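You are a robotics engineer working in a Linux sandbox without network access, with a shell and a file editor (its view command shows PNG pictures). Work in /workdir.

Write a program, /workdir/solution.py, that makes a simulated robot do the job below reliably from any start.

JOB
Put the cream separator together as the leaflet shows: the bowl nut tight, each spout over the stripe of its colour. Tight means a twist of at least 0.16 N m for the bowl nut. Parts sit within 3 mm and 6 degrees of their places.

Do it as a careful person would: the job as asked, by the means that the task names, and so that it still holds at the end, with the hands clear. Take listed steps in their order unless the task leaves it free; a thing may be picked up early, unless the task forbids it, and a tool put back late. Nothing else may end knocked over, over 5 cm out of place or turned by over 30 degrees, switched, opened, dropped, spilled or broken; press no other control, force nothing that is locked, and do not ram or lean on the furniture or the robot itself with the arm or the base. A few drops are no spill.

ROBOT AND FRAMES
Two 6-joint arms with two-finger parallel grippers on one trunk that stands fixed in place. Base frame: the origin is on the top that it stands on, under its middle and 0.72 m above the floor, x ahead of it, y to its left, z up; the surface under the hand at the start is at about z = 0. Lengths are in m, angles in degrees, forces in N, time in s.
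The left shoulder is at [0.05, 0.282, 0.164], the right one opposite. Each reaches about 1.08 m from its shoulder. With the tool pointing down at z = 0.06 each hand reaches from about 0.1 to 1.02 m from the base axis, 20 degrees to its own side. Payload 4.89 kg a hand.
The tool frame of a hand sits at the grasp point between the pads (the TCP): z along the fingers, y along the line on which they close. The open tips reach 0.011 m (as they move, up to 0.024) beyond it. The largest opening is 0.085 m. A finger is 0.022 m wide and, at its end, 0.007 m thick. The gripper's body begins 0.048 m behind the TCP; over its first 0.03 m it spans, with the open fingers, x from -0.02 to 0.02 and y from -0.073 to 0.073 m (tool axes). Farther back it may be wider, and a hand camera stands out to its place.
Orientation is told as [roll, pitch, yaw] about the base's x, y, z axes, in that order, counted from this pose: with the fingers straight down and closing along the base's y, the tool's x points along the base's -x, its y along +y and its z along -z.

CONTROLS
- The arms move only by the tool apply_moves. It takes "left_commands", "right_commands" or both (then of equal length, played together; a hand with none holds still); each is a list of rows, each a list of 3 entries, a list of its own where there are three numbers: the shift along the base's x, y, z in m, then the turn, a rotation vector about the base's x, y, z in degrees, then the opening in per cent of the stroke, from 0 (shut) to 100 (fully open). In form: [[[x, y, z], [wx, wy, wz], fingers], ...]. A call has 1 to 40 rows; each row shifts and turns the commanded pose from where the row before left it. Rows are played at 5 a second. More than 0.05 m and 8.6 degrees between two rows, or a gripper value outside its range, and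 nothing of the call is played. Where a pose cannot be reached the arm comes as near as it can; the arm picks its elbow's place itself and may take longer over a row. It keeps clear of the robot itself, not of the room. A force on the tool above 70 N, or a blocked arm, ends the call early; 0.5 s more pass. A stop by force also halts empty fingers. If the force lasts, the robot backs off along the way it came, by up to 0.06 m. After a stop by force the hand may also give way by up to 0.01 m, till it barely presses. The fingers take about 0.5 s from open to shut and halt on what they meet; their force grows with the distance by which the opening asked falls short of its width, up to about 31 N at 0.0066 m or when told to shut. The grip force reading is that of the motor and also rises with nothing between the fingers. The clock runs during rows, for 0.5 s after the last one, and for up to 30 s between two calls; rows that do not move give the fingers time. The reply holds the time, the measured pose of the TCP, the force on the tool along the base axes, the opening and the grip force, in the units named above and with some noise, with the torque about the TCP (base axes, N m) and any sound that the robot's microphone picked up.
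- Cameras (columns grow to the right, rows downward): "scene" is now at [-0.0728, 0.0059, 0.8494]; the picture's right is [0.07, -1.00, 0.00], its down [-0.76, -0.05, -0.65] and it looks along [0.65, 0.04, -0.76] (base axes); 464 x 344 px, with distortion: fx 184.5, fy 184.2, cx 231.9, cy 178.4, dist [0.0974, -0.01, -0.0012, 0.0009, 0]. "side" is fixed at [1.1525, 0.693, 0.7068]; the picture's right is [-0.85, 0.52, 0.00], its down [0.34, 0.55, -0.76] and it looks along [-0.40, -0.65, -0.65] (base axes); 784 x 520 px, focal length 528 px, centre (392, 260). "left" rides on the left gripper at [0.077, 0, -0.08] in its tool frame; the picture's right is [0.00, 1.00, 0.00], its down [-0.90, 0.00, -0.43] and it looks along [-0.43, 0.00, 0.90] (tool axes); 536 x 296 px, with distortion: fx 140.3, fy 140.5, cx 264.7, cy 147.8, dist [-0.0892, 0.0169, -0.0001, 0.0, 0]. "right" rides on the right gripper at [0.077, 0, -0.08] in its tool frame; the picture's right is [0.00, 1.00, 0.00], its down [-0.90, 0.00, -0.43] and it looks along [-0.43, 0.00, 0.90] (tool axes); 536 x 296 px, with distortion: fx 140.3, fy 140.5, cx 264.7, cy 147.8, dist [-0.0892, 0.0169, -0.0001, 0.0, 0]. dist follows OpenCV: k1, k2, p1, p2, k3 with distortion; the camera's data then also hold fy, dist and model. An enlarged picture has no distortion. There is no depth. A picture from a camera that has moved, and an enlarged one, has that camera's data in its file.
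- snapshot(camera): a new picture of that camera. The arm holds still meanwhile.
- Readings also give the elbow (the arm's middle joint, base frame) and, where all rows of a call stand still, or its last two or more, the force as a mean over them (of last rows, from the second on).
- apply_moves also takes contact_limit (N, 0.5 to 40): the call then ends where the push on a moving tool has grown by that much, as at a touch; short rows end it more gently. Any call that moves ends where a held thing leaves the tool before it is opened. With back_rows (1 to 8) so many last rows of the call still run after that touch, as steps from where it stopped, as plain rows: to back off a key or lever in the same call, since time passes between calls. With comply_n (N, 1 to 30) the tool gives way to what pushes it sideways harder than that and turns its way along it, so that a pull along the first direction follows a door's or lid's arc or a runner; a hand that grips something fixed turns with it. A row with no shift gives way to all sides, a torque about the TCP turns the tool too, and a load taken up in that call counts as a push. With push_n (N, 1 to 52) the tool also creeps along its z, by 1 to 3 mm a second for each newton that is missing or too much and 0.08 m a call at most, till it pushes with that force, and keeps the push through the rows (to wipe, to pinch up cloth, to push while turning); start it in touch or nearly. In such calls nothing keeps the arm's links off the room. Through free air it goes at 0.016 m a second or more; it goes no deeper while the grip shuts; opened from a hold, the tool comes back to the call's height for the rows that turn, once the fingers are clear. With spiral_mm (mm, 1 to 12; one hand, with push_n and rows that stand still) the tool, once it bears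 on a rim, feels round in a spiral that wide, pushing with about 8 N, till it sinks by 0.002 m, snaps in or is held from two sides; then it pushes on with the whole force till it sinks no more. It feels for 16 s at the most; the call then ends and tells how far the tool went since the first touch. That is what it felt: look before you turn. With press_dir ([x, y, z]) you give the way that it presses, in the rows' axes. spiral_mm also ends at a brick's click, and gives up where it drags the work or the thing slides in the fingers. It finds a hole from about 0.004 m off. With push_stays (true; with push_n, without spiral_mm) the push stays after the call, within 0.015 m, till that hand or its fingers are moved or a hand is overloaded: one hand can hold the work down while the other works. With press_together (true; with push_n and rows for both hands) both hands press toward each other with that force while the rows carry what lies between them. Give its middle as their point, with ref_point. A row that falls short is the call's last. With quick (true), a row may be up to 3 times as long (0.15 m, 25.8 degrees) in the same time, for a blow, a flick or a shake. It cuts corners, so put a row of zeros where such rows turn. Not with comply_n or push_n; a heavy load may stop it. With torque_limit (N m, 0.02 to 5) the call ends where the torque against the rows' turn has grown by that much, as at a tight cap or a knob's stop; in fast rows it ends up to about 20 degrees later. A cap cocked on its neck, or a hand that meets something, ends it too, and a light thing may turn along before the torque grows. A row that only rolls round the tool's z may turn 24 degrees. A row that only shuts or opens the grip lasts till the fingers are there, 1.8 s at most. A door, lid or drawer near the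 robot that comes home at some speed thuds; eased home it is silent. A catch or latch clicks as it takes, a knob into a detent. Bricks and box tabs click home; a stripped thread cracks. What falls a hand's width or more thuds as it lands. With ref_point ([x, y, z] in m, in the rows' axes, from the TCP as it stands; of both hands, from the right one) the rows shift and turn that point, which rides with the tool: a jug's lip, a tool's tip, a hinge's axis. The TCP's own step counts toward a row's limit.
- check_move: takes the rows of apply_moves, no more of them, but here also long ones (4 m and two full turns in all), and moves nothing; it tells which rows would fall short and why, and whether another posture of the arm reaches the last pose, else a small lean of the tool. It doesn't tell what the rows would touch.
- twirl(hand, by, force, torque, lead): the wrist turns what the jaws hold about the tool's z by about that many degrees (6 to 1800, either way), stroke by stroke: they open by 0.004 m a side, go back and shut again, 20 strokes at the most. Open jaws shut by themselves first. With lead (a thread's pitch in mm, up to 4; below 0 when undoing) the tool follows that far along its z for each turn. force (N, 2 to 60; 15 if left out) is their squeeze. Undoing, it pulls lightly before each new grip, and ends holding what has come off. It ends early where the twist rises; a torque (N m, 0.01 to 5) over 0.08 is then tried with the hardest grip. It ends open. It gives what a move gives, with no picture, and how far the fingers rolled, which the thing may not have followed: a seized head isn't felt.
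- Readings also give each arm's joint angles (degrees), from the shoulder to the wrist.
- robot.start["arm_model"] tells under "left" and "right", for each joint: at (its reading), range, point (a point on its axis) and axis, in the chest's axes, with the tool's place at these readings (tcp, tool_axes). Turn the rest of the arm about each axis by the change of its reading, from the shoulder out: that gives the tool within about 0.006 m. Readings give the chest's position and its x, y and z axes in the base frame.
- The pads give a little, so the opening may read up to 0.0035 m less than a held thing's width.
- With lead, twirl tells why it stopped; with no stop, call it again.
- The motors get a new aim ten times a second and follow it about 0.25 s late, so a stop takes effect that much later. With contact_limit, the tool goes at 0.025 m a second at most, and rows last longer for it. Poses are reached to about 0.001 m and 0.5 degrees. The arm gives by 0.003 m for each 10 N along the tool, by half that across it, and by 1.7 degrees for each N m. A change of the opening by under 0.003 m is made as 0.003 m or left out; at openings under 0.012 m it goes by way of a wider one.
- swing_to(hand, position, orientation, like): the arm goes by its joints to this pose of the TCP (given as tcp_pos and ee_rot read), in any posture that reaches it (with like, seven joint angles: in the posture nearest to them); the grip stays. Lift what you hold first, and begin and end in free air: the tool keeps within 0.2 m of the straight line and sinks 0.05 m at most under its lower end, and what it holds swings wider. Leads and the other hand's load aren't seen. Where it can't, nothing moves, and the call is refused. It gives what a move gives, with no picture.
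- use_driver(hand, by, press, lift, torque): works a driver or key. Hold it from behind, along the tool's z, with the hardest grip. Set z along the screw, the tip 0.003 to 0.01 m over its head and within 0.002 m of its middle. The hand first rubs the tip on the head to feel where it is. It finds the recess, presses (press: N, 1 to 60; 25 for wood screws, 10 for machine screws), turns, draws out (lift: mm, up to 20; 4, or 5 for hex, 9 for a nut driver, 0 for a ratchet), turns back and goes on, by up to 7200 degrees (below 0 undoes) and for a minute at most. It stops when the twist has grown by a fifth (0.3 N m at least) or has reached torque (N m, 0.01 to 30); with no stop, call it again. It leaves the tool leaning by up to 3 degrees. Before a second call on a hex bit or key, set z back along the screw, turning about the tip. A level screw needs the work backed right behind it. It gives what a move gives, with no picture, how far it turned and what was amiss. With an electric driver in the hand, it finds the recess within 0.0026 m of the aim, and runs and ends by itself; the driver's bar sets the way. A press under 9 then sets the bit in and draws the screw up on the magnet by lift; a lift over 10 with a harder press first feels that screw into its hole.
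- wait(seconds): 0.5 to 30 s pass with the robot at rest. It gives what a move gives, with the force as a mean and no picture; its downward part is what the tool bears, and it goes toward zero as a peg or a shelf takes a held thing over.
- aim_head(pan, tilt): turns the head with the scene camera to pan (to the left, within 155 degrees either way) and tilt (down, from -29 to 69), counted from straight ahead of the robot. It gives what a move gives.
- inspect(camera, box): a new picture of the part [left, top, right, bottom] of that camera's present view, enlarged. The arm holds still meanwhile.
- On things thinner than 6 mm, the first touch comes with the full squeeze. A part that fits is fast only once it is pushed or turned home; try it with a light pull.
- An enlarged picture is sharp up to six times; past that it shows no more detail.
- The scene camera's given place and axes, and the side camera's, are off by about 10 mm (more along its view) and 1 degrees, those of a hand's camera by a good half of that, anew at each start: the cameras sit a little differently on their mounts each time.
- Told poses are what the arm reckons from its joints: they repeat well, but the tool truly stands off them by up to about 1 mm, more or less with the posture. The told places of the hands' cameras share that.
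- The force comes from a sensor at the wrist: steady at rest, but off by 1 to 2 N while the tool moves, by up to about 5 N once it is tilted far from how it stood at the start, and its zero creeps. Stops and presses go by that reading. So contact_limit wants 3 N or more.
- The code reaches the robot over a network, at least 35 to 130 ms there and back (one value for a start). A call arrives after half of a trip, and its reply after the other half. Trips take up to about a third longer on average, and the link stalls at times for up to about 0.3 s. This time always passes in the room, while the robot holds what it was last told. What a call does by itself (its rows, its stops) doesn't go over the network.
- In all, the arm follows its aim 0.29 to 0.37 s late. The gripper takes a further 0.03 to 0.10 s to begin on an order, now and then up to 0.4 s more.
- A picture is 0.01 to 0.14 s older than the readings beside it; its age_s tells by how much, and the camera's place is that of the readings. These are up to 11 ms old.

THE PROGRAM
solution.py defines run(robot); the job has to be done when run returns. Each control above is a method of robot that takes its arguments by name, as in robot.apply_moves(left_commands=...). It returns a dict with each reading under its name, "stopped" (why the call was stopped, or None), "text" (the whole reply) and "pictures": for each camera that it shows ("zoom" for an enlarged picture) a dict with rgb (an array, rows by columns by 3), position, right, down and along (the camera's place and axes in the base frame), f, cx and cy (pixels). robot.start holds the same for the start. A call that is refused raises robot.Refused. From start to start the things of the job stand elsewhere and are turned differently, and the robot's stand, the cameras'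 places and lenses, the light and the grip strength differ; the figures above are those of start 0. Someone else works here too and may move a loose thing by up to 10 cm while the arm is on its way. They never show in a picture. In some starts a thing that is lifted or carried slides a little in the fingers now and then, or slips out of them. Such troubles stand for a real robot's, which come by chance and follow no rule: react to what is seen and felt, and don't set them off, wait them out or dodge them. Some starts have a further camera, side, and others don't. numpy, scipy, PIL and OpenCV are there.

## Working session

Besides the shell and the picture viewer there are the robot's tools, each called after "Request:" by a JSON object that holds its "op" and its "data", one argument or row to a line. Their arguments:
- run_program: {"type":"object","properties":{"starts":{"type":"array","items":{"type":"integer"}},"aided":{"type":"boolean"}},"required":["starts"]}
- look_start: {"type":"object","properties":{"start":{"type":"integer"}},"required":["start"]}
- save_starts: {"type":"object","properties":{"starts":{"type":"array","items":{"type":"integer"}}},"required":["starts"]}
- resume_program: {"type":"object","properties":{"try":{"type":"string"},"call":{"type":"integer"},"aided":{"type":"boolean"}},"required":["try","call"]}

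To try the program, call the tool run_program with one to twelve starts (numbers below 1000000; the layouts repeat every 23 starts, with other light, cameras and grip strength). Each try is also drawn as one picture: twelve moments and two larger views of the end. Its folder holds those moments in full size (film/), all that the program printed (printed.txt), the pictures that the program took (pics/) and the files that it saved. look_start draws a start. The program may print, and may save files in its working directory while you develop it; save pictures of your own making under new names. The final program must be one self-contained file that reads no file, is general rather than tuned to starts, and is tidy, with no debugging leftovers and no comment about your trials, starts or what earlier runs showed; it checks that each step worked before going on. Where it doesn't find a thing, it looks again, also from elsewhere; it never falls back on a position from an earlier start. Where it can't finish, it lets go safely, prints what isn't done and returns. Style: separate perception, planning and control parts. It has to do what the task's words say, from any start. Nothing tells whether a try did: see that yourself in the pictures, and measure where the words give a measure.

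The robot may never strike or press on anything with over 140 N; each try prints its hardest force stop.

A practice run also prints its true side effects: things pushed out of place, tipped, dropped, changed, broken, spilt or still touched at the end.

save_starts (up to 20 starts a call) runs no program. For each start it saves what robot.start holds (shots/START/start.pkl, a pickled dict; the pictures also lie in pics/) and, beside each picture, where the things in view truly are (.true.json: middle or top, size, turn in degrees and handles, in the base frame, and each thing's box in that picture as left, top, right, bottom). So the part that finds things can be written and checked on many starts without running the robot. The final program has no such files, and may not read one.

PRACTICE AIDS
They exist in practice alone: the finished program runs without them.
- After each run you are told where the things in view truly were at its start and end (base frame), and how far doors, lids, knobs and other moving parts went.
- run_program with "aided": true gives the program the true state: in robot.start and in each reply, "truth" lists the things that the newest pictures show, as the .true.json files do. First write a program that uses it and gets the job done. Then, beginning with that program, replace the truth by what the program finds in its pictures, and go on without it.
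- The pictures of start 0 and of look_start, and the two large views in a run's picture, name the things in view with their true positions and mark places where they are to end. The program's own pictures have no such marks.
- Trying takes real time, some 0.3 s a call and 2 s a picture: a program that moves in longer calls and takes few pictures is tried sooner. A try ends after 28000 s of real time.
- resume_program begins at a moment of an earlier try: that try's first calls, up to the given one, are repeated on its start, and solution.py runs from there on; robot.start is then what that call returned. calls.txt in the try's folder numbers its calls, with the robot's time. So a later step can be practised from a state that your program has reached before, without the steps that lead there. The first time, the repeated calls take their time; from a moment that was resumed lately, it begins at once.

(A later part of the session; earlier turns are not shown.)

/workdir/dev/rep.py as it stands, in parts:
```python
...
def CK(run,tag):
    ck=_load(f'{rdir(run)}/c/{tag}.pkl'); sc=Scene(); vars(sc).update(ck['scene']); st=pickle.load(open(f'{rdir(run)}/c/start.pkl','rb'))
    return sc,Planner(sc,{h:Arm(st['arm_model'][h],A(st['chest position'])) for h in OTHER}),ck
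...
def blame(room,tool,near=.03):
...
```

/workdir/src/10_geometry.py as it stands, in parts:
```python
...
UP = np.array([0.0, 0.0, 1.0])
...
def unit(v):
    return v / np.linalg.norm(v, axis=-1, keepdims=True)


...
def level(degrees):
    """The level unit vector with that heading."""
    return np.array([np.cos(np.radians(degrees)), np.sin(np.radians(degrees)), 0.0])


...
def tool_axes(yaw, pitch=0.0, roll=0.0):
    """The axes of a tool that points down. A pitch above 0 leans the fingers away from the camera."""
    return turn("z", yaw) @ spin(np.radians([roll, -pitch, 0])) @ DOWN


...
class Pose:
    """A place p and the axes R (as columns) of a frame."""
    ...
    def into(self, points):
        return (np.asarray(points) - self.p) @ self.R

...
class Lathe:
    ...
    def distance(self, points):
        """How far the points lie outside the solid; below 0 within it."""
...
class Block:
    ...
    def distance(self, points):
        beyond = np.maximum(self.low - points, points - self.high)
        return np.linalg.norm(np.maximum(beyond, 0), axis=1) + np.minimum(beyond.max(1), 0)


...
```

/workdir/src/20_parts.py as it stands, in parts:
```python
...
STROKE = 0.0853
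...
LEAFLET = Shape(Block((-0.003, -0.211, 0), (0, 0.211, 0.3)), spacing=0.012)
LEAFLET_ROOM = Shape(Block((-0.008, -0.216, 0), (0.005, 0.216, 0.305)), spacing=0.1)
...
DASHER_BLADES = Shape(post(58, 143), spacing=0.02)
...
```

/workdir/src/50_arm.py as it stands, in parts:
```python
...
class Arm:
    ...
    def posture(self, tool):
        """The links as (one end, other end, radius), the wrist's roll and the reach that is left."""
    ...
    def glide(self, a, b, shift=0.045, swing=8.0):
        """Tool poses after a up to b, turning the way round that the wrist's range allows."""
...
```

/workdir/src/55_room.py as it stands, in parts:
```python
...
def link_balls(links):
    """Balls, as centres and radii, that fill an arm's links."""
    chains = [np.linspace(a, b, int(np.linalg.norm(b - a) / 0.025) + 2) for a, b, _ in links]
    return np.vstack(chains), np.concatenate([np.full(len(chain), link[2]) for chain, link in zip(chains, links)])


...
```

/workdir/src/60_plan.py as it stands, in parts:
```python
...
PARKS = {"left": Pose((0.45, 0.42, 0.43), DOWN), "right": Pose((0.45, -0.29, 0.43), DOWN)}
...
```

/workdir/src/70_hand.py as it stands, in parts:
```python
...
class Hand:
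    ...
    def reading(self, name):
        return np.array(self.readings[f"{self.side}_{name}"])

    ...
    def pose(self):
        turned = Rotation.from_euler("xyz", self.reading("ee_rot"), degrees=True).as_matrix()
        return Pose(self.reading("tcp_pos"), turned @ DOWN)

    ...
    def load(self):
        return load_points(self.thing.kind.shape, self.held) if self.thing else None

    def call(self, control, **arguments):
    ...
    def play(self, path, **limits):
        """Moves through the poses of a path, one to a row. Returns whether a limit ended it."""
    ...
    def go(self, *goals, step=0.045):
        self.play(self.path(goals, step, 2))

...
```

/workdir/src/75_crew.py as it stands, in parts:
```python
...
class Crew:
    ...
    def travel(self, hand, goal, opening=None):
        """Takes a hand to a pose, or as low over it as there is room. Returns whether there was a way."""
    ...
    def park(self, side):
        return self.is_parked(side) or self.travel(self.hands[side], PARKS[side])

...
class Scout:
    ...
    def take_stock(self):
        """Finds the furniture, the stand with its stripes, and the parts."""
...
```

```bash
cd /workdir && cat build.py dev/tail.py dev/sum.py dev/rep.py dev/off.py m.py
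```

```text
"usage: build.py [final] [resume=runs/NNN_startS:TAG] [stop=N] [exp=file]"
import glob,sys,re
opt=dict(a.split('=') if '=' in a else (a,1) for a in sys.argv[1:])
txt='\n\n'.join(open(f).read().strip('\n')+'\n' for f in sorted(glob.glob('/workdir/src/*.py')))
if 'final' not in opt:
    res=None
    if 'resume' in opt:
        d,tag=opt['resume'].split(':'); res=f'/workdir/{d}/c/{tag}.pkl'
        print([l for l in open(f'/workdir/{d}/dev.txt') if f'==== {tag} ' in l])
    txt+=f"\nRESUME={res!r}; STOP_AT={opt.get('stop')}; EXPERIMENT={('/workdir/'+opt['exp']) if 'exp' in opt else None!r}\n"+open('/workdir/dev/tail.py').read()
compile(txt,'solution.py','exec'); open('/workdir/solution.py','w').write(txt); print(len(txt.split('\n')),'lines')


# ======== DEV TAIL (not part of the final program)
import sys, types, pickle, time, io, traceback
_mod = types.ModuleType('sol'); sys.modules['sol'] = _mod
for _k, _v in list(globals().items()):
    if isinstance(_v, type) and _v.__module__ == __name__: _v.__module__ = 'sol'; setattr(_mod, _k, _v)
_G = globals()
_NAMED = {id(v): k for k, v in _G.items() if isinstance(v, (Kind, Shape))}
_NAMED.update({id(s): ('step', i) for i, s in enumerate(STEPS)})
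class _P(pickle.Pickler):
    def persistent_id(s, o):
        if isinstance(o, View): return ('view', o.n, o.told.inverse() * o.camera)
        return _NAMED.get(id(o))
class _U(pickle.Unpickler):
    views = {}
    def persistent_load(s, k):
        if isinstance(k, str): return _G[k]
        if k[0] == 'step': return STEPS[k[1]]
        pic, tool, w = pickle.load(open(f'{s.dir}/v/{k[1]}.pkl', 'rb')); v = View(pic, k[2], tool, w); v.n = k[1]; return v
def _dump(o, path): _P(open(path, 'wb')).dump(o)
def _load(path):
    u = _U(open(path, 'rb')); u.dir = path.rsplit('/', 2)[0]; return u.load()
class _D: calls = 0; t = 0.0; truth = {}; nv = 0; nl = 0; log = None; job = None
def _log(*a):
    if _D.log: print(f'{_D.calls:4d} {_D.t:6.1f}', *a, file=_D.log, flush=True)
def _mm(v): return '(' + ','.join(f'{x * 1000:.1f}' for x in v) + ')'
def _name(shape): return _NAMED.get(id(shape), 'STACK')
_TRUE = dict(FOOT='bowl foot', RING='rubber ring', DISTRIBUTOR='brass distributor', DISC='cone disc', TOP_CONE='green top cone', HOOD='bowl hood', NUT='bowl nut',
             CHAMBER='float chamber', FLOAT='tin float', TANK='milk tank', STOPPER='tap stopper', MILK_SPOUT='blue milk spout', CREAM_SPOUT='yellow cream spout')
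def _vs_truth(shape, pose):
    mid = pose.out(shape.middle); ts = [t for t in _D.truth if t['name'] == _TRUE.get(_name(shape))]
    if not ts: return ''
    t = min(ts, key=lambda t: np.linalg.norm(mid - t['centre']))
    return f" | true{_mm(np.array(t['centre']) - mid)} tilt {t['tilt']}" + (f" yaw {t['yaw']}" if 'SPOUT' in _name(shape) else '')
class _Robot:
    def __init__(s, robot, start): s.r = robot; s.start = start; s.Refused = robot.Refused
    def __getattr__(s, name):
        def f(**k):
            r = getattr(s.r, name)(**k); _D.calls += 1; _D.t = r.get('time', _D.t)
            if r.get('truth') and name == 'inspect': _D.truth = r['truth']
            odd = [l[:160] for l in r['text'].split('\n') if not l.startswith(('left_', 'right_', 'time', 'chest', 'head', 'left joints', 'right joints', 'stops so', 'hardest'))]
            if name == 'apply_moves':
                side = [x for x in k if x.endswith('commands')][0].split('_')[0]; rows = k[side + '_commands']
                R = Rotation.from_euler('xyz', r[side + '_ee_rot'], degrees=True).as_matrix() @ DOWN
                _log(f"    {side[0]} {len(rows)}{'c' * ('contact_limit' in k)}{'t' * ('torque_limit' in k)} {_mm(r[side + '_tcp_pos'])} {np.round(tool_angles(R), 1)} w{r[side + '_gripper_width'] * 1000:.1f} F{r[side + '_contact_force']} Mz{r[side + '_moment'][2]}",
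                     'STOP' if r['stopped'] else '', *[l for l in odd if 'asked' not in l])
                if 'leant' in r['text']: print('LEANT', _D.calls, [l for l in odd if 'leant' in l])
            return r
        return f
def _patch():
    import os
    os.makedirs('v', exist_ok=True); os.makedirs('l', exist_ok=True); os.makedirs('c', exist_ok=True); _D.log = open('dev.txt', 'w')
    init = View.__init__
    def vinit(s, picture, mount=None, tool=None, width=0.085):
        init(s, picture, mount, tool, width); _D.nv += 1; s.n = _D.nv
        if tool is not None: pickle.dump((dict(picture), tool, width), open(f'v/{s.n}.pkl', 'wb'))
    View.__init__ = vinit
    loc = _G['locate']
    def locate(views, shape, poses, *a, **k):
        f = loc(views, shape, poses, *a, **k); who = sys._getframe(1).f_code.co_name
        if who not in ('calibrate', 'fit_lying_stopper'):
            _D.nl += 1; _dump((who, views, shape, poses, a, k, f), f'l/{_D.nl}.pkl'); ref = poses[len(poses) // 2]
            if who == 'take_seat': ref = ref.raised(-.007)
            _log(f"  L{_D.nl} {who} {_name(shape)} s{f.support:.2f} n{f.count} d{_mm(f.pose.p - ref.p)} a{angle(f.pose.axis, ref.axis):.1f} tilt{f.pose.tilt:.1f}"
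                 + (f' yaw{f.pose.yaw:.1f}' if 'SPOUT' in _name(shape) else '') + _vs_truth(shape, f.pose))
        return f
    _G['locate'] = locate
    def wrap_(cls, name, show):
        old = getattr(cls, name)
        def new(s, *a, **k):
            t = time.process_time(); r = old(s, *a, **k); txt = show(s, r, *a)
            if txt: _log(name, txt, f'[{time.process_time() - t:.1f}s]')
            return r
        setattr(cls, name, new)
    def way(s, w, thing, *a):
        return f"{thing.kind.name} " + (f"{w.side} {np.round(tool_angles(w.pick.tool.R))}>{np.round(tool_angles(w.place.tool.R))} from {_mm(w.start.p)} drop {w.place.drop:.3f} c{w.pick.cost:.1f},{w.place.cost:.1f}" if w else 'NONE')
    for n in ('fitting', 'relay', 'refuge'): wrap_(Planner, n, way)
    wrap_(Hand, 'twist', lambda s, r: f'{r:.3f}')
    wrap_(Scout, 'calibrate', lambda s, r, h: f"{h.side} {len(r)} views {_mm(h.mount.p)} base {_mm(s.scene.stack[0].pose.p)}")
    wrap_(Scene, 'confirm', lambda s, r, v, th, *a: r is not True and f'{th.kind.name} {r}')
    def search(s, r, v, th, region):
        _D.nl += 1; _dump(('search', v, s, th, region), f'l/{_D.nl}.pkl'); return f'L{_D.nl} {th.kind.name} {r} {_mm(th.pose.p)} tilt {th.pose.tilt:.0f}' + _vs_truth(th.kind.shape, th.pose)
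    wrap_(Scene, 'search', search)
    wrap_(Scout, 'take_stock', lambda s, r: f"stripes {list(s.scene.stripes.values())} missing {[k.name for k in (*ON_BOARD, stopper) if s.scene.lacks(k)]} furniture "
          + ' '.join(_mm(p.p - s.scene.stack[0].pose.p) for p in list(s.scene.furniture.values())[:2]) + ' stopper ' + ' '.join(_mm(t.middle) + f'{t.pose.tilt:.0f}' for t in s.scene.loose if t.kind is stopper))
    ins = Job.insist
    def insist(s, task, action):
        n = len(s.scene.stack) - 1; tag = f"{n}{'t' if task.startswith('tight') else ''}"
        _dump(dict(scene=vars(s.scene), tight=s.tight, calls=_D.calls, hands={k: (h.mount, h.opening, h.lens, h.told_camera) for k, h in s.crew.hands.items()}), f'c/{tag}.pkl')
        _log(f'==== {tag} {task}')
        if STOP_AT is not None and n >= STOP_AT: raise Trouble('dev stop')
        return ins(s, task, action)
    Job.insist = insist
    tinit = Trouble.__init__
    def trouble(s, text): tinit(s, text); _log('!!!!', text)
    Trouble.__init__ = trouble
def run(robot):
    _patch(); start = robot.start
    if RESUME:
        ck = _load(RESUME); start = {**pickle.load(open(RESUME.rsplit('/', 2)[0] + '/c/start.pkl', 'rb')), **{k: v for k, v in robot.start.items() if k != 'pictures'}}; _D.calls = ck['calls']
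    pickle.dump(dict(start), open('c/start.pkl', 'wb'))
    job = _D.job = Job(_Robot(robot, start))
    if RESUME:
        vars(job.scene).update(ck['scene']); job.tight = ck['tight']
        for k, h in job.crew.hands.items(): h.mount, h.opening, h.lens, h.told_camera = ck['hands'][k]
    try:
        if EXPERIMENT: exec(open(EXPERIMENT).read(), _G); experiment(job); return
        job.assemble()
    except Trouble as trouble: print(f"Giving up: {trouble}")
    except Exception: traceback.print_exc(file=sys.stdout)
    job.withdraw(); job.report(); print(f'dev: {_D.calls} calls, {_D.t:.0f} s, cpu {time.process_time():.0f}')
"per-step digest of dev.txt: sum.py RUN [steps regex]"
import sys,re,glob
for d in sorted(glob.glob(f'/workdir/runs/{sys.argv[1]}')):
    print('##',d.split('/')[-1]); L=open(d+'/dev.txt').read().split('\n'); idx=[i for i,l in enumerate(L) if '====' in l]+[len(L)]
    for a,b in zip(idx,idx[1:]):
        S=[l for l in L[a:b] if l]; name=S[0].split('====')[1].replace('fitting the ','').strip()
        if len(sys.argv)>2 and not re.search(sys.argv[2],name): continue
        o=[f"{name[:14]:14s} {float(S[-1].split()[1])-float(S[0].split()[1]):3.0f}s"]
        f=[l for l in S if ' fitting ' in l and '====' not in l and 'NONE' not in l]
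        if f: m=re.search(r'(left|right) \[(.*?)\]>\[(.*?)\].*drop (\S+)',f[-1]); o.append(f"{m[1][0]} {'/'.join(x.rstrip('.') for x in m[2].split()[:2])}>{m[3].split()[0].rstrip('.')}")
        for l in S:
            m=re.search(r'L(\d+) (find_held|take_seat|sight_stack) \S+ s(\S+) n(\d+) d(\S+) a(\S+) tilt(\S+)( yaw\S+)?( \| true(\S+) tilt (\S+))?',l)
            if m:
                if m[2]=='sight_stack': o.append(f"S{m[3][1:]}{m[5]}")
                elif m[2]=='find_held': o.append(f"H{m[3][1:]}{m[5]}a{m[6]}")
                else: o.append(f"=L{m[1]} {m[3][1:]}{m[5]}t{m[7]}{m[8] or ''}"+(f" T{m[10]}t{m[11]}" if m[9] else ''))
            elif '!!!!' in l: o.append('!'+l.split('!!!!')[1][:25])
            elif 'leant' in l: o.append('LEANT')
            elif 'twist' in l: o.append(l.split()[3])
            elif re.search(r'\dc .*STOP',l): o.append('^')
            elif ' relay ' in l: o.append('RELAY')
        print(' '.join(o))
"offline replay helpers: L(run,n) loads a logged locate call; show(run,[n...]) draws them to tmp/a.png"
exec(open('/workdir/dev/off.py').read())
RESUME=STOP_AT=EXPERIMENT=None
exec(open('/workdir/dev/tail.py').read())
def rdir(run): return glob.glob(f'/workdir/runs/{run}')[0]
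def L(run,n): return _load(f'{rdir(run)}/l/{n}.pkl')
def CK(run,tag):
    ck=_load(f'{rdir(run)}/c/{tag}.pkl'); sc=Scene(); vars(sc).update(ck['scene']); st=pickle.load(open(f'{rdir(run)}/c/start.pkl','rb'))
    return sc,Planner(sc,{h:Arm(st['arm_model'][h],A(st['chest position'])) for h in OTHER}),ck
def grid(ims,cols,out='/workdir/tmp/a.png'):
    ims=[cv2.resize(i,ims[0].shape[1::-1]) for i in ims]; ims+=[ims[0]*0]*(-len(ims)%cols)
    cv2.imwrite(out,np.vstack([np.hstack(ims[i:i+cols]) for i in range(0,len(ims),cols)]))
def show(items,cols=3,sc=1,last=False):
    ims=[]
    for run,n in items:
        r=L(run,n)
        if r[0]=='search': ims+=[draw(v,[r[3].solid],f'{n} search',sc) for v in r[1][:3]]; continue
        who,views,shape,poses,a,k,f=r
        for v in (views[-1:] if last else views):
            im=lab(cv2.resize(v.rgb.astype(np.uint8),None,fx=sc,fy=sc,interpolation=cv2.INTER_CUBIC),f'{n} {who} {_name(shape)} {f.support:.2f}',.75)
            P,T=v.edges(shape,f.pose,v.pixel_size(f.pose.p)*9,a[2] if len(a)>2 else ())
            for u in (v.project(P)+.5)*sc-.5: cv2.circle(im,(int(u[0]*16),int(u[1]*16)),12,(0,255,0),-1,cv2.LINE_AA,4)
            ims.append(im)
    grid(ims,cols)
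if __name__=='__main__' and sys.argv[0].endswith('rep.py'): show([(sys.argv[1],int(n)) for n in sys.argv[2:]])
def blame(room,tool,near=.03):
    links,roll,spare=room.arm.posture(tool); o=[]
    for k,l in enumerate(links):
        c,r=link_balls([l])
        for sh,p in room.solids:
            d=(sh.distance(p.into(c))-r).min()
            if d<near: o.append(f'{k}:{_name(sh)}:{d*1000:.0f}')
    e=links[0][1]-links[0][0]
    return f'bearing {room.arm.bearing(tool):.1f} elev {np.degrees(np.arctan2(e[2],e@level(room.arm.bearing(tool)))):.1f} spare {spare:.3f}',o
"offline access to the survey data"
exec(open('/workdir/dev/load.py').read())
sys.path.insert(0,'/workdir/dev'); from mont import mont,lab
import time
A=np.array; np.set_printoptions(precision=4,suppress=True,linewidth=200)
STARTS=[2,5,8,9,11,13,14,17,18]
def load(s,run='015'):
    d=pickle.load(open(f'/workdir/runs/{run}_start{s}/log.pkl','rb'))
    try: mm=pickle.load(open(f'/workdir/tmp/mm{s}.pkl','rb'))
    except Exception: mm=None
    for e in d['log']: e['v']=View(e['pic'],mm and Pose(**mm[e['hand']]),Pose(*e['tcp']),e['w'])
    d['views']=lambda tag,hand=None:[e['v'] for e in d['log'] if e['tag']==tag and hand in(None,e['hand'])]
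    return d
def draw(v,items,t='',sc=1,gamma=.75,px=7):
    im=lab(cv2.resize(v.rgb.astype(np.uint8),None,fx=sc,fy=sc,interpolation=cv2.INTER_CUBIC),t,gamma)
    for shape,pose in items:
        P,T=v.edges(shape,pose,v.pixel_size(pose.p)*px)
        for u in (v.project(P)+.5)*sc-.5: cv2.circle(im,(int(u[0]*16),int(u[1]*16)),12,(0,255,0),-1,cv2.LINE_AA,4)
    return im
def pm(m): return np.round(m.p*1000,1),np.round(Rotation.from_matrix(m.R).as_rotvec(degrees=True),2)
import sys,cv2,numpy as np
# m.py out cols scale files...
out,cols,sc=sys.argv[1],int(sys.argv[2]),float(sys.argv[3])
ims=[]
for f in sys.argv[4:]:
    im=cv2.imread(f)
    if im is None: print('missing',f); continue
    im=cv2.resize(im,None,fx=sc,fy=sc,interpolation=cv2.INTER_CUBIC if sc>1 else cv2.INTER_AREA)
    cv2.putText(im,'/'.join(f.split('/')[-3:]).replace('/pics',''),(4,14),0,0.45,(0,255,255),1); ims.append(im)
H=max(i.shape[0] for i in ims);W=max(i.shape[1] for i in ims)
rows=(len(ims)+cols-1)//cols
o=np.zeros((rows*H,cols*W,3),np.uint8)
for k,i in enumerate(ims):
    r,c=divmod(k,cols);o[r*H:r*H+i.shape[0],c*W:c*W+i.shape[1]]=i
cv2.imwrite(out,o)
```

View /workdir/start0/pics/000_side.png

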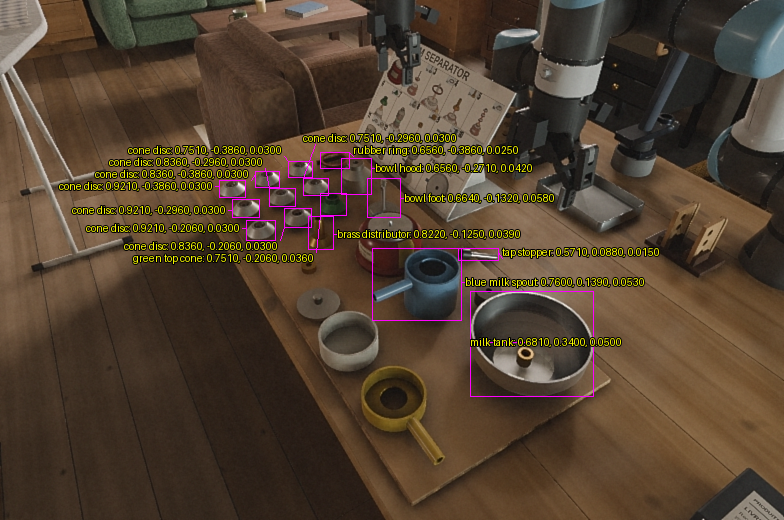

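```bash
cd /workdir && ls runs/018_start0 | head -20; grep -n -B14 -A6 leant runs/018_start0/dev.txt | cut -c1-220; grep -n -B8 -A6 leant runs/018_start9/dev.txt | cut -c1-220
```

```text
c
calls.txt
dev.txt
film
film.png
l
pics
printed.txt
solution.py
v
481- 449  807.0     r 3 (720.7,-10.7,237.7) [110.    0.4   0. ] w45.2 F[0.2, -0.5, -0.2] Mz-0.04 
482- 450  810.8     r 15 (450.7,-289.7,429.7) [0.1 0.1 0.2] w45.2 F[0.1, -0.1, -0.7] Mz-0.03 
483- 451  812.0     l 1 (713.7,-6.6,125.8) [-24.1  75.    0.2] w85.3 F[-1.9, 0.4, 0.6] Mz0.14 
484- 452  813.7     l 5 (713.2,-6.6,199.2) [-24.1  75.    0.2] w85.3 F[-1.8, 0.0, 0.7] Mz0.19 
485- 452  813.7 ==== 14 fitting the blue spout
486- 452  813.7 fitting yellow spout left [ 60. -20.  -0.]>[ 60. -20.  -0.] from (901.5,294.2,9.2) drop 0.000 c0.0,0.0 [0.5s]
487- 452  813.7 fitting float chamber left [ 75. -20.  -0.]>[ 60. -20.   0.] from (907.7,164.1,9.4) drop 0.000 c0.0,0.0 [0.5s]
488- 452  813.7 fitting float left [-45.  20.  -0.]>[-45.  20.  -0.] from (907.8,46.3,9.5) drop 0.000 c0.0,0.0 [0.4s]
489- 452  813.7 fitting milk tank left [-15.  -0.  -0.]>[-15.  -0.   0.] from (681.0,339.7,8.6) drop 0.000 c0.0,0.0 [0.4s]
490- 452  813.7 fitting stopper NONE [1.5s]
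491- 452  813.7 fitting stopper NONE [2.2s]
492- 452  813.7 fitting stopper NONE [1.7s]
493- 452  813.7 fitting stopper right [-90. -39.   0.]>[-45.  45.   0.] from (691.1,-119.1,14.7) drop 0.000 c0.3,0.0 [1.2s]
494- 452  813.7 relay stopper right [-21. -15.  -0.]>[-90. -19.   0.] from (531.6,102.3,8.6) drop 0.000 c0.0,0.0 [7.3s]
495: 453  829.0     l 14 (451.8,420.4,430.4) [-0.   0.2 -0.4] w85.3 F[-0.9, 0.0, -0.5] Mz0.0  the left upper arm leant on something, up to 12 N
496- 454  830.2     r 1 (450.8,-289.5,429.5) [-0.3 -0.   0.1] w40.3 F[-0.1, -0.3, 0.0] Mz-0.02 
497- 455  833.3     r 12 (598.0,77.3,152.2) [-20.2 -15.4   0. ] w40.3 F[0.6, -0.6, -0.2] Mz-0.01 
498- 456  833.3   L161 confirm STOPPER s0.55 n188 d(1.3,-0.2,-4.9) a3.8 tilt76.7 | true(0.4,0.2,1.7) tilt 75
499- 457  833.3   L162 confirm MILK_SPOUT s0.74 n18 d(1.1,1.6,0.1) a0.0 tilt0.0 yaw-1.1 | true(-0.3,0.0,-0.0) tilt 0 yaw 0.0
500- 457  833.3 confirm blue spout None [0.1s]
501- 457  833.3   L163 confirm HOLDER s0.75 n69 d(0.6,1.4,-0.7) a0.0 tilt0.0
331- 276  533.4 ==== 7 fitting the cone disc
332- 276  533.4 fitting cone disc right [ 0. 10. -0.]>[ 0. 10.  0.] from (972.2,-493.8,21.6) drop 0.008 c0.0,0.5 [2.1s]
333- 277  539.1     r 13 (968.5,-493.6,140.7) [ 0.1 10.1  0. ] w69.6 F[0.6, 1.3, 0.1] Mz-0.04 
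334- 278  539.1   L134 confirm DISC s0.70 n318 d(-2.1,-0.1,-0.2) a0.0 tilt0.0 | true(0.9,-1.1,0.4) tilt 0
335- 279  539.1   L135 confirm DISC s0.81 n134 d(-0.9,-1.3,-1.3) a0.0 tilt0.0 | true(0.0,-1.5,-0.4) tilt 0
336- 279  539.1   L136 confirm DISC s0.76 n169 d(-0.6,-2.2,-1.9) a0.0 tilt0.0 | true(-0.1,-0.4,0.2) tilt 0
337- 280  544.0     r 19c (968.0,-494.2,66.3) [0.1 9.7 0.1] w69.6 F[-0.1, 0.5, -0.3] Mz-0.02 
338- 281  544.0   L137 confirm DISC s0.78 n312 d(0.0,0.1,-0.0) a0.0 tilt0.0 | true(0.8,-1.2,0.4) tilt 0
339: 282  546.3     r 7c (968.1,-493.7,38.6) [ 0.1 10.3 -0.1] w69.6 F[0.6, 1.4, -0.1] Mz-0.02  the right upper arm leant on something, up to 23 N
340: 283  547.4     r 1 (967.1,-493.8,38.4) [-0.3 10.4 -0.1] w58.0 F[0.4, 1.2, 0.2] Mz-0.02  the right upper arm leant on something, up to 23 N
341: 284  549.5     r 7 (967.3,-493.5,138.4) [-0.4 10.3 -0.1] w58.0 F[0.3, 1.0, -0.6] Mz-0.03  the right upper arm leant on something, up to 18 N
342- 285  553.2     r 13 (765.7,-209.0,200.6) [ 0.4  9.9 -0. ] w58.0 F[0.2, 0.6, -0.5] Mz-0.01 
343- 286  553.2   L138 find_held DISC s0.70 n347 d(0.0,0.4,-1.4) a1.7 tilt1.7 | true(0.6,-1.2,1.2) tilt 2
344- 287  555.0     r 4c (766.6,-208.8,204.6) [ 0.1 10.2 -1.5] w58.0 F[0.0, 1.2, -0.8] Mz-0.03 
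345- 288  555.0   L139 find_held DISC s0.68 n347 d(0.2,0.1,0.1) a0.1 tilt0.2 | true(0.5,-1.3,1.0) tilt 0
346- 289  555.0   L140 sight_stack STACK s0.53 n1683 d(0.4,-0.3,0.1) a0.0 tilt0.0
347- 290  558.9     r 13c (766.4,-208.7,146.3) [ 0.1 10.2 -1.5] w58.0 F[0.3, 0.8, -0.2] Mz-0.01 
```

```bash
cd /workdir && ls runs/018_start9/pics | head -5; ls runs/018_start9/film; cat > tmp/t5.py <<'EOF'
exec(open('/workdir/dev/rep.py').read())
sc,pl,ck=CK('018_start9',7)
room=pl.room('right')
tool=Pose((.9681,-.4937,.0386),tool_axes(.1,10.3))
print(blame(room,tool,.06))
for l in room.arm.posture(tool)[0]: print(l)
print([(p.p,p.yaw,p.tilt) for p in sc.furniture.values()])
a=room.arm; print(vars(a))
st=pickle.load(open('runs/018_start9/c/start.pkl','rb')); print(st['arm_model']['right']); print([ (t['name'],t['centre'],t.get('size')) for t in st['truth']])
EOF
python3 tmp/t5.py; grep -n "^ *28[0-4]" runs/018_start9/calls.txt | cut -c1-200
```

```text
000_left.json
000_left.png
000_right.json
000_right.png
000_scene.json
00_0s.png
01_41s.png
02_72s.png
03_145s.png
04_203s.png
05_291s.png
06_362s.png
07_511s.png
08_701s.png
09_913s.png
10_1017s.png
11_1159s.png
('bearing -13.8 elev 26.9 spare 0.052', ['0:DASHER_BLADES:36', '0:LEAFLET_ROOM:15', '1:LEAFLET_ROOM:27', '2:LEAFLET_ROOM:41'])
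(array([ 0.093 , -0.2861,  0.1641]), array([ 0.4611, -0.3762,  0.3564]), 0.056)
(array([ 0.4659, -0.3568,  0.3564]), array([ 0.4283, -0.5102,  0.3564]), 0.062)
(array([ 0.43  , -0.5034,  0.3564]), array([ 0.799 , -0.5937,  0.2594]), 0.045)
(array([ 0.7925, -0.62  ,  0.2594]), array([ 0.8292, -0.4704,  0.2594]), 0.047)
(array([ 0.81  , -0.4657,  0.2559]), array([ 0.9248, -0.4938,  0.2768]), 0.047)
(array([ 0.9212, -0.4938,  0.2965]), array([ 0.9457, -0.4937,  0.1616]), 0.047)
[(array([ 0.2521, -0.3918, -0.0083]), 1.5547482574563024e-22, 0.0), (array([ 0.5865, -0.3646, -0.0021]), -4.141595198263799, 29.1526061790571), (array([0., 0., 0.]), 0.0, 0.0), (array([0., 0., 0.]), 0.0, 0.0)]
{'root': array([ 0.0602, -0.4201,  0.1641]), 'upper': np.float64(0.42499497909268213), 'fore': np.float64(0.3920309764098779), 'upper_offset': np.float64(0.13796069), 'fore_offset': np.float64(0.007040599999999982), 'offset': np.float64(0.13403024999999996), 'wrist': np.float64(0.09999121611638435), 'hand': np.float64(0.24209002964596105), 'roll_range': 170.0}
{'at': [-17.59, -10.63, 0.0, 98.04, 87.41, 89.98, -17.71], 'range': [[-170.0, 170.0], [-95.0, 112.0], [0.0, 0.0], [2.0, 164.0], [-66.0, 273.0], [-170.0, 170.0], [-175.0, 175.0]], 'point': [[0.06, -0.42, 0.0], [0.1017, -0.2885, 0.0], [0.1017, -0.2885, 0.0], [-0.0126, -0.3896, 0.4177], [0.3607, -0.508, 0.4355], [0.3991, -0.3869, 0.4355], [0.4944, -0.4171, 0.3355]], 'axis': [[0.0, 0.0, 1.0], [0.3022, 0.9533, 0.0], [0.0, 0.0, 0.0], [0.3022, 0.9533, 0.0], [-0.3022, -0.9533, 0.0], [-0.9533, 0.3022, 0.0001], [0.0001, 0.0004, -1.0]], 'slides': [False, False, False, False, False, False, False], 'tcp': [0.4944, -0.417, 0.1934], 'tool_axes': [[-1.0, -0.0021, -0.0001], [-0.0021, 1.0, 0.0004], [0.0001, 0.0004, -1.0]]}
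[('bowl foot', [0.701, -0.361, 0.058], [0.072, 0.072, 0.096]), ('brass distributor', [0.955, -0.309, 0.039], [0.052, 0.052, 0.058]), ('cone disc', [0.971, -0.585, 0.03], [0.058, 0.058, 0.016]), ('cone disc', [0.971, -0.495, 0.03], [0.058, 0.058, 0.016]), ('rubber ring', [0.706, -0.586, 0.025], [0.071, 0.071, 0.005]), ('cone disc', [0.971, -0.405, 0.03], [0.058, 0.058, 0.016]), ('cone disc', [0.886, -0.585, 0.03], [0.058, 0.058, 0.016]), ('cone disc', [0.886, -0.495, 0.03], [0.058, 0.058, 0.016]), ('bowl hood', [0.706, -0.471, 0.042], [0.071, 0.071, 0.064]), ('cone disc', [0.886, -0.405, 0.03], [0.058, 0.058, 0.016]), ('cone disc', [0.801, -0.586, 0.03], [0.058, 0.058, 0.016]), ('cone disc', [0.801, -0.496, 0.03], [0.058, 0.058, 0.016]), ('milk tank', [0.712, 0.203, 0.05], [0.184, 0.184, 0.08]), ('green top cone', [0.801, -0.406, 0.036], [0.058, 0.058, 0.027]), ('blue milk spout', [0.787, -0.027, 0.053], [0.166, 0.097, 0.086]), ('tap stopper', [0.662, -0.15, 0.019], [0.022, 0.022, 0.083])]
280:280 544.0 s apply_moves
281:281 544.1 s inspect
282:282 546.3 s apply_moves
283:283 547.4 s apply_moves
284:284 549.5 s apply_moves
```

```bash
cd /workdir && ls runs | tr '\n' ' '; ls tmp | tr '\n' ' '; cat runs/016_start*/solution.py | tail -60 | head -90; cat tmp/t4.py
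```

```text
002_start0 003_start0 004_start0 005_start0 006_start0 007_start0 008_start0 009_start0 010_start0 011_start0 012_start0 013_start1 013_start12 013_start4 013_start7 014_start4 015_start11 015_start13 015_start14 015_start17 015_start18 015_start2 015_start5 015_start8 015_start9 016_start17 016_start4 017_start0 017_start2 018_start0 018_start2 018_start9 a.png b.png cand13.pkl cand2.pkl mm.pkl mm0.pkl mm11.pkl mm13.pkl mm14.pkl mm17.pkl mm18.pkl mm2.pkl mm5.pkl mm8.pkl mm9.pkl mr.pkl o1.txt o2.txt q.py q2.py q3.py q4.py q5.py q6.py q7.py q8.py q9.py scene11.pkl scene13.pkl scene14.pkl scene17.pkl scene18.pkl scene2.pkl scene5.pkl scene8.pkl scene9.pkl t1.py t2.py t3.py t4.py t5.py where.pkl exec(open('/workdir/dev/exp.py').read())
import os,time
def run(robot):
    rd=dict(robot.start); lo=robot
    L,R=Hand(lo,'left',rd),Hand(lo,'right',rd)
    tr=[t for t in rd['truth'] if t['name']=='green top cone']
    B=A(tr[0]['centre'])*[1,1,0]+[-.030,.195,.01]; H=B*[1,1,0]+[-.515,-.170,0]
    L.go(Pose((.5,.4,.39),L.pose.R)); R.go(Pose([*R.pose.p[:2],.39],R.pose.R))
    root=R.arm.root
    def at(b,far,z,pitch): 
        Rr=tool_axes(b,pitch); return Pose(root*[1,1,0]+level(b)*far+level(b+90)*.134+UP*z,Rr)
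    for far,z,pitch in ((.45,.36,0),(.62,.2,0),(.75,.16,0),(.87,.16,15),(.95,.16,25)):
        R.go(at(3,.6,.38,0)); R.go(at(3,far,max(z,.25),pitch),at(3,far,z,pitch))
        for b in np.arange(0,-30,-1.):
            R.go(at(b,far,z,pitch),rest=1)
            if 'leant' in rd['text']:
                q=H-root; print(far,'contact',R.reading('joint angles')[:2],'along',round(q@level(b),4),'side',round(q@level(b+90),4),rd['text'].split('leant')[1][:30].split('\n')[0]); break
        else: print(far,'free',R.reading('joint angles')[:2])
        R.go(at(3,far,z,pitch),at(3,far,max(z,.25),pitch))
exec(open('/workdir/dev/exp.py').read())
import os,time
def run(robot):
    rd=dict(robot.start); lo=robot
    L,R=Hand(lo,'left',rd),Hand(lo,'right',rd)
    tr=[t for t in rd['truth'] if t['name']=='green top cone']
    B=A(tr[0]['centre'])*[1,1,0]+[-.030,.195,.01]; H=B*[1,1,0]+[-.515,-.170,0]
    L.go(Pose((.5,.4,.39),L.pose.R)); R.go(Pose([*R.pose.p[:2],.39],R.pose.R))
    root=R.arm.root
    def at(b,far,z,pitch): 
        Rr=tool_axes(b,pitch); return Pose(root*[1,1,0]+level(b)*far+level(b+90)*.134+UP*z,Rr)
    for far,z,pitch in ((.45,.36,0),(.62,.2,0),(.75,.16,0),(.87,.16,15),(.95,.16,25)):
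        R.go(at(3,.6,.38,0)); R.go(at(3,far,max(z,.25),pitch),at(3,far,z,pitch))
        for b in np.arange(0,-30,-1.):
            R.go(at(b,far,z,pitch),rest=1)
            if 'leant' in rd['text']:
                q=H-root; print(far,'contact',R.reading('joint angles')[:2],'along',round(q@level(b),4),'side',round(q@level(b+90),4),rd['text'].split('leant')[1][:30].split('\n')[0]); break
        else: print(far,'free',R.reading('joint angles')[:2])
        R.go(at(3,far,z,pitch),at(3,far,max(z,.25),pitch))
import sys; sys.argv=sys.argv[:1]
exec(open('/workdir/tmp/t3.py').read())
from collections import Counter
def why(pl,side,th,grip,pose,hold,drop=0):
    room=pl.room(side,th); tool=(pose*hold).raised(drop); links,roll,spare=room.arm.posture(tool)
    if spare<SPARE_REACH or abs(roll)>162: return 'reach'
    c,r=link_balls(links)
    for sh,p in room.solids:
        if (sh.distance(p.into(c))-r-.002).min()<0: return 'link:'+nm(sh)
    if room.arm_room(tool)<CLOSE: return 'other'
    for w in (grip.opening,grip.width):
        P,N=gripper_points(round(w/MM)); P=tool.out(P)
        for sh,p in room.solids:
            d=sh.distance(p.into(P))-N
            if d.min()<CLOSE: return f'grip:{nm(sh)}:{d.min()*1000:.0f}:need{N[d.argmin()]*1000:.0f}'
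    return 'ok' if pl.stop(side,th,grip,pose,hold,drop) else 'hover/floor'
def nm(sh): return [k for k,v in globals().items() if v is sh and k.isupper()][:1].__repr__()
def table(pl,th,pose,drop=0,sides=OTHER):
    for side in sides:
        for c,g,pitch,holds in pl.holds(th.kind,None,15): print(side,g.height,pitch,dict(Counter(why(pl,side,th,g,pose,h,drop) for h in holds)))
def upto(sc,kind,n=0):
    for st in STEPS:
        if st.kind is kind:
            if n==0: return st
            n-=1
        th=min((x for x in sc.loose if x.kind is st.kind),key=lambda x:gap(x.pose.p,sc.stack[0].pose.p)); sc.loose.remove(th); th.pose=sc.seat(st).raised(-NUT_RUN*bool(st.screw)); sc.stack.append(th)
get=lambda sc,k:[t for t in sc.loose if t.kind is k][0]
```

```bash
cd /workdir && python3 m.py tmp/a.png 2 1 runs/018_start9/film/07_511s.png runs/018_start0/film/0[78]*.png runs/018_start0/pics/000_scene.png; python3 -c "
import cv2;print(cv2.imread('/workdir/tmp/a.png').shape)"
```

```text
(800, 1280, 3)
```

View /workdir/tmp/a.png

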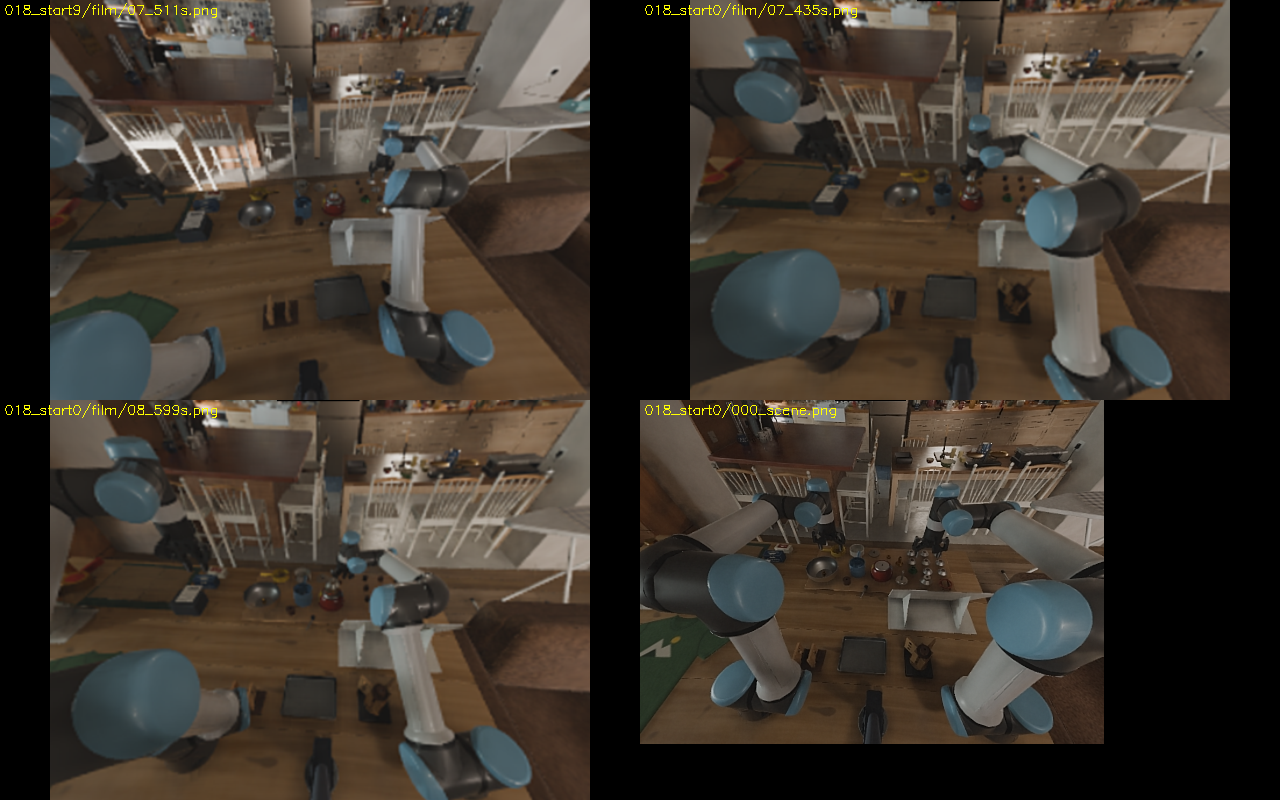

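```bash
cd /workdir && cat > tmp/e1.py <<'EOF'
def experiment(job):
    sc,crew=job.scene,job.crew; Lh,Rh=crew.hands['left'],crew.hands['right']
    job.scout.take_stock()
    def leant(): 
        t=Rh.readings['text']; return [l for l in t.split('\n') if 'leant' in l]
    leaf=sc.furniture[LEAFLET_ROOM]; print('leaflet',leaf.p,leaf.yaw,leaf.tilt,'dasher',sc.furniture[DASHER_BLADES].p, 'root',Rh.arm.root)
    crew.park('right')
    hov=Pose((.7132,-.0066,.1992),tool_axes(-24.1,75))
    if abs(sc.stack[0].pose.p[1]+.01)<.02:
        for rep in range(2):
            crew.travel(Lh,hov,STROKE); print('at hover',leant())
            if rep==0: Lh.go(PARKS['left']); print('one call',leant())
            else:
                for p in Lh.arm.glide(Lh.pose,PARKS['left']):
                    Lh.play([p]); print(np.round(p.p,3),Lh.reading('joint angles'),Lh.reading('elbow'),leant())
                    if leant(): Lh.call('snapshot',camera='scene')
    crew.park('left')
    root=Rh.arm.root
    def at(b,far,z=.15,pitch=25): return Pose(root*[1,1,0]+level(b)*far+level(b+90)*.134+UP*z,tool_axes(b,pitch))
    def dist(tool):
        a,b,_=Rh.arm.posture(tool)[0][0]; P=np.linspace(a,b+unit(b-a)*.05,200); d=LEAFLET.distance(leaf.into(P)); k=d.argmin()
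        return d[k],np.linalg.norm(P[k]-a),leaf.into(P[k])
    room=crew.planner.room('right')
    for b in (-22,-12,-3,5):
        fars=[f for f in np.arange(.7,1.15,.002) if Rh.arm.posture(at(b,f))[2]>.003 and dist(at(b,f))[0]<.092]
        if not fars: print(b,'no reach'); continue
        c,r=link_balls(Rh.arm.posture(at(b,fars[-1]))[0]); dd=(DASHER_BLADES.distance(sc.furniture[DASHER_BLADES].into(c))-r).min()
        if dd<.005: print(b,'dasher near',dd); continue
        if not crew.travel(Rh,at(b,fars[0]-.03)): print(b,'no way'); continue
        last=1
        for f in fars:
            if dist(at(b,f))[0]>last-.002: continue
            last=dist(at(b,f))[0]; Rh.play([at(b,f)]*2)
            if leant(): break
        d,s,q=dist(Rh.pose); print(b,'far',round(f,3),f'dist {d:.4f} along {s:.3f}',np.round(q,3),Rh.reading('joint angles')[:4],Rh.reading('elbow'),leant(),'dasher',round(dd,3))
        if leant(): Rh.call('snapshot',camera='scene')
        Rh.go(at(b,fars[0]-.03))
EOF
python3 build.py exp=tmp/e1.py
```

```text
2061 lines
```

Request:
{"op": "run_program", "data": {
  "starts": [0,9],
  "aided": true
}}

```text
start 0: the program ran to its end; ended at 214 s after 126 calls; force stops 0; side effects: none; picture: runs/019_start0/film.png
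truly, at the start (base frame, m): bowl foot middle [0.664, -0.132, 0.058], turned -93.0 degrees; brass distributor middle [0.822, -0.125, 0.039], turned -15.0 degrees; cone disc middle [0.921, -0.386, 0.03], turned 90.0 degrees; cone disc middle [0.921, -0.296, 0.03], turned 90.0 degrees; rubber ring middle [0.656, -0.386, 0.025], turned 90.0 degrees; cone disc middle [0.921, -0.206, 0.03], turned 90.0 degrees; cone disc middle [0.836, -0.386, 0.03], turned 90.0 degrees; cone disc middle [0.836, -0.296, 0.03], turned 90.0 degrees; bowl hood middle [0.656, -0.271, 0.042], turned 90.0 degrees; cone disc middle [0.836, -0.206, 0.03], turned 90.0 degrees; cone disc middle [0.751, -0.386, 0.03], turned 90.0 degrees; cone disc middle [0.751, -0.296, 0.03], turned 90.0 degrees; milk tank middle [0.681, 0.34, 0.05], turned 68.0 degrees; green top cone middle [0.751, -0.206, 0.036], turned 90.0 degrees; blue milk spout middle [0.76, 0.139, 0.053], turned 0.0 degrees; tap stopper middle [0.571, 0.088, 0.015], turned 72.0 degrees
truly, at the end (base frame, m): bowl foot middle [0.664, -0.132, 0.058], turned -93.0 degrees; brass distributor middle [0.822, -0.125, 0.039], turned -15.0 degrees; cone disc middle [0.921, -0.386, 0.03], turned 90.0 degrees; cone disc middle [0.921, -0.296, 0.03], turned 90.0 degrees; rubber ring middle [0.656, -0.386, 0.025], turned 90.0 degrees; cone disc middle [0.921, -0.206, 0.03], turned 90.0 degrees; cone disc middle [0.836, -0.386, 0.03], turned 90.0 degrees; cone disc middle [0.836, -0.296, 0.03], turned 90.0 degrees; bowl hood middle [0.656, -0.271, 0.042], turned 90.0 degrees; cone disc middle [0.836, -0.206, 0.03], turned 90.0 degrees; cone disc middle [0.751, -0.386, 0.03], turned 90.0 degrees; cone disc middle [0.751, -0.296, 0.03], turned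 90.0 degrees; milk tank middle [0.681, 0.34, 0.05], turned 68.0 degrees; green top cone middle [0.751, -0.206, 0.036], turned 90.0 degrees; blue milk spout middle [0.76, 0.139, 0.053], turned 0.0 degrees; tap stopper middle [0.571, 0.088, 0.015], turned 72.0 degrees
01 -0.18029207  0.00076178] root [ 0.0602 -0.4201  0.1639]
at hover []
one call []
at hover []
[0.694 0.026 0.217] [ 21.2  33.4   0.  109.2 212.2  89.2  -0.3] [0.275  0.3289 0.5189] []
[0.674 0.059 0.234] [ 19.3  25.1   0.  114.  202.5  89.1  -0.5] [0.2281 0.3541 0.5488] []
[0.653 0.092 0.252] [ 17.2  17.1   0.  117.  191.7  89.   -0.5] [0.1769 0.376  0.57  ] []
[0.633 0.125 0.27 ] [ 14.9   9.4   0.  118.8 180.   89.   -0.8] [0.1251 0.395  0.5829] []
[0.613 0.157 0.288] [ 11.9   2.4   0.  119.3 167.8  88.   -2.1] [0.0761 0.409  0.5892] []
[0.592 0.19  0.306] [  8.9  -3.7   0.  118.2 154.8  87.5  -2.8] [0.0321 0.417  0.588 ] []
[0.572 0.223 0.323] [  5.2  -8.9   0.  116.5 142.2  86.2  -4.8] [-0.0059  0.4189  0.584 ] []
[0.552 0.256 0.341] [  1.9 -12.5   0.  113.3 129.6  86.8  -6.2] [-0.032  0.416  0.579] []
[0.531 0.289 0.359] [ -2.2 -15.    0.  109.6 117.2  86.4  -8.8] [-0.05    0.409   0.5748] []
[0.511 0.322 0.377] [ -6.5 -16.6   0.  105.6 106.   86.5 -11.7] [-0.0599  0.399   0.5711] []
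[0.491 0.354 0.394] [-11.3 -17.1   0.  100.9  95.   86.8 -14.6] [-0.0611  0.389   0.57  ] []
[0.47  0.387 0.412] [-15.4 -16.6   0.   96.   85.   88.3 -17. ] [-0.0548  0.3811  0.5712] []
[0.45 0.42 0.43] [-20.1 -15.4   0.   90.8  75.4  90.1 -20.2] [-0.0441  0.375   0.574 ] []
LEANT 86 ['the right upper arm leant on something, up to 8 N']
-22 far 0.968 dist 0.0484 along 0.334 [-0.    -0.146  0.348] [-21.9  64.4   0.   28.6] [ 0.4179 -0.557   0.3481] ['the right upper arm leant on something, up to 8 N'] dasher 0.031
LEANT 88 ['the right upper arm leant on something, up to 8 N']
LEANT 104 ['the right upper arm leant on something, up to 11 N']
-12 far 0.966 dist 0.0551 along 0.341 [ 0.003 -0.09   0.355] [-11.9  64.    0.   29.4] [ 0.435  -0.4921  0.35  ] ['the right upper arm leant on something, up to 11 N'] dasher 0.026
LEANT 106 ['the right upper arm leant on something, up to 9 N']
LEANT 116 ['the right upper arm leant on something, up to 5 N']
-3 far 0.962 dist 0.0700 along 0.351 [ 0.001 -0.04   0.37 ] [-3.  62.6  0.  32.3] [ 0.4369 -0.4329  0.3589] ['the right upper arm leant on something, up to 5 N'] dasher 0.02
LEANT 118 ['the right upper arm leant on something, up to 5 N']
LEANT 124 ['the right upper arm leant on something, up to 12 N']
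5 far 0.962 dist 0.0789 along 0.368 [0.002 0.004 0.379] [ 5.  62.8  0.  31.8] [ 0.436  -0.3801  0.3581] ['the right upper arm leant on something, up to 12 N'] dasher 0.014
LEANT 126 ['the right upper arm leant on something, up to 12 N']

start 9: the program ran to its end; ended at 143 s after 64 calls; force stops 0; side effects: none; picture: runs/019_start9/film.png
truly, at the start (base frame, m): bowl foot middle [0.701, -0.361, 0.058], turned 90.0 degrees; brass distributor middle [0.955, -0.309, 0.039], turned -99.0 degrees; cone disc middle [0.971, -0.585, 0.03], turned 90.0 degrees; cone disc middle [0.971, -0.495, 0.03], turned 90.0 degrees; rubber ring middle [0.706, -0.586, 0.025], turned 90.0 degrees; cone disc middle [0.971, -0.405, 0.03], turned 90.0 degrees; cone disc middle [0.886, -0.585, 0.03], turned 90.0 degrees; cone disc middle [0.886, -0.495, 0.03], turned 90.0 degrees; bowl hood middle [0.706, -0.471, 0.042], turned 90.0 degrees; cone disc middle [0.886, -0.405, 0.03], turned 90.0 degrees; cone disc middle [0.801, -0.586, 0.03], turned 90.0 degrees; cone disc middle [0.801, -0.496, 0.03], turned 90.0 degrees; milk tank middle [0.712, 0.203, 0.05], turned -78.0 degrees; green top cone middle [0.801, -0.406, 0.036], turned 90.0 degrees; blue milk spout middle [0.787, -0.027, 0.053], turned 14.0 degrees; tap stopper middle [0.662, -0.15, 0.019], turned -171.0 degrees
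truly, at the end (base frame, m): bowl foot middle [0.701, -0.361, 0.058], turned 90.0 degrees; brass distributor middle [0.955, -0.309, 0.039], turned -99.0 degrees; cone disc middle [0.971, -0.585, 0.03], turned 90.0 degrees; cone disc middle [0.971, -0.495, 0.03], turned 90.0 degrees; rubber ring middle [0.706, -0.586, 0.025], turned 90.0 degrees; cone disc middle [0.971, -0.405, 0.03], turned 90.0 degrees; cone disc middle [0.886, -0.585, 0.03], turned 90.0 degrees; cone disc middle [0.886, -0.495, 0.03], turned 90.0 degrees; bowl hood middle [0.706, -0.471, 0.042], turned 90.0 degrees; cone disc middle [0.886, -0.405, 0.03], turned 90.0 degrees; cone disc middle [0.801, -0.586, 0.03], turned 90.0 degrees; cone disc middle [0.801, -0.496, 0.03], turned 90.0 degrees; milk tank middle [0.712, 0.203, 0.05], turned -78.0 degrees; green top cone middle [0.801, -0.406, 0.036], turned 90.0 degrees; blue milk spout middle [0.787, -0.027, 0.053], turned 14.0 degrees; tap stopper middle [0.662, -0.15, 0.019], turned -171.0 degrees
leaflet [ 0.58712326 -0.36301557  0.002578  ] -5.877679387644417 29.877266002558855 dasher [ 0.25559652 -0.37481926  0.00315105] root [ 0.0602 -0.4201  0.1641]
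-22 dasher near -0.007357900606110621
-12 dasher near 0.002646451218712438
LEANT 55 ['the right upper arm leant on something, up to 10 N']
-3 far 0.962 dist 0.0798 along 0.380 [0.003 0.056 0.38 ] [-3.  63.3  0.  30.5] [ 0.44   -0.4328  0.3549] ['the right upper arm leant on something, up to 10 N'] dasher 0.016
LEANT 57 ['the right upper arm leant on something, up to 10 N']
LEANT 62 ['the right upper arm leant on something, up to 33 N']
5 far 0.97 dist 0.0778 along 0.406 [0.007 0.105 0.377] [ 4.9 65.   0.  26.8] [ 0.443  -0.3802  0.3438] ['the right upper arm leant on something, up to 33 N'] dasher 0.032
LEANT 64 ['the right upper arm leant on something, up to 33 N']
```

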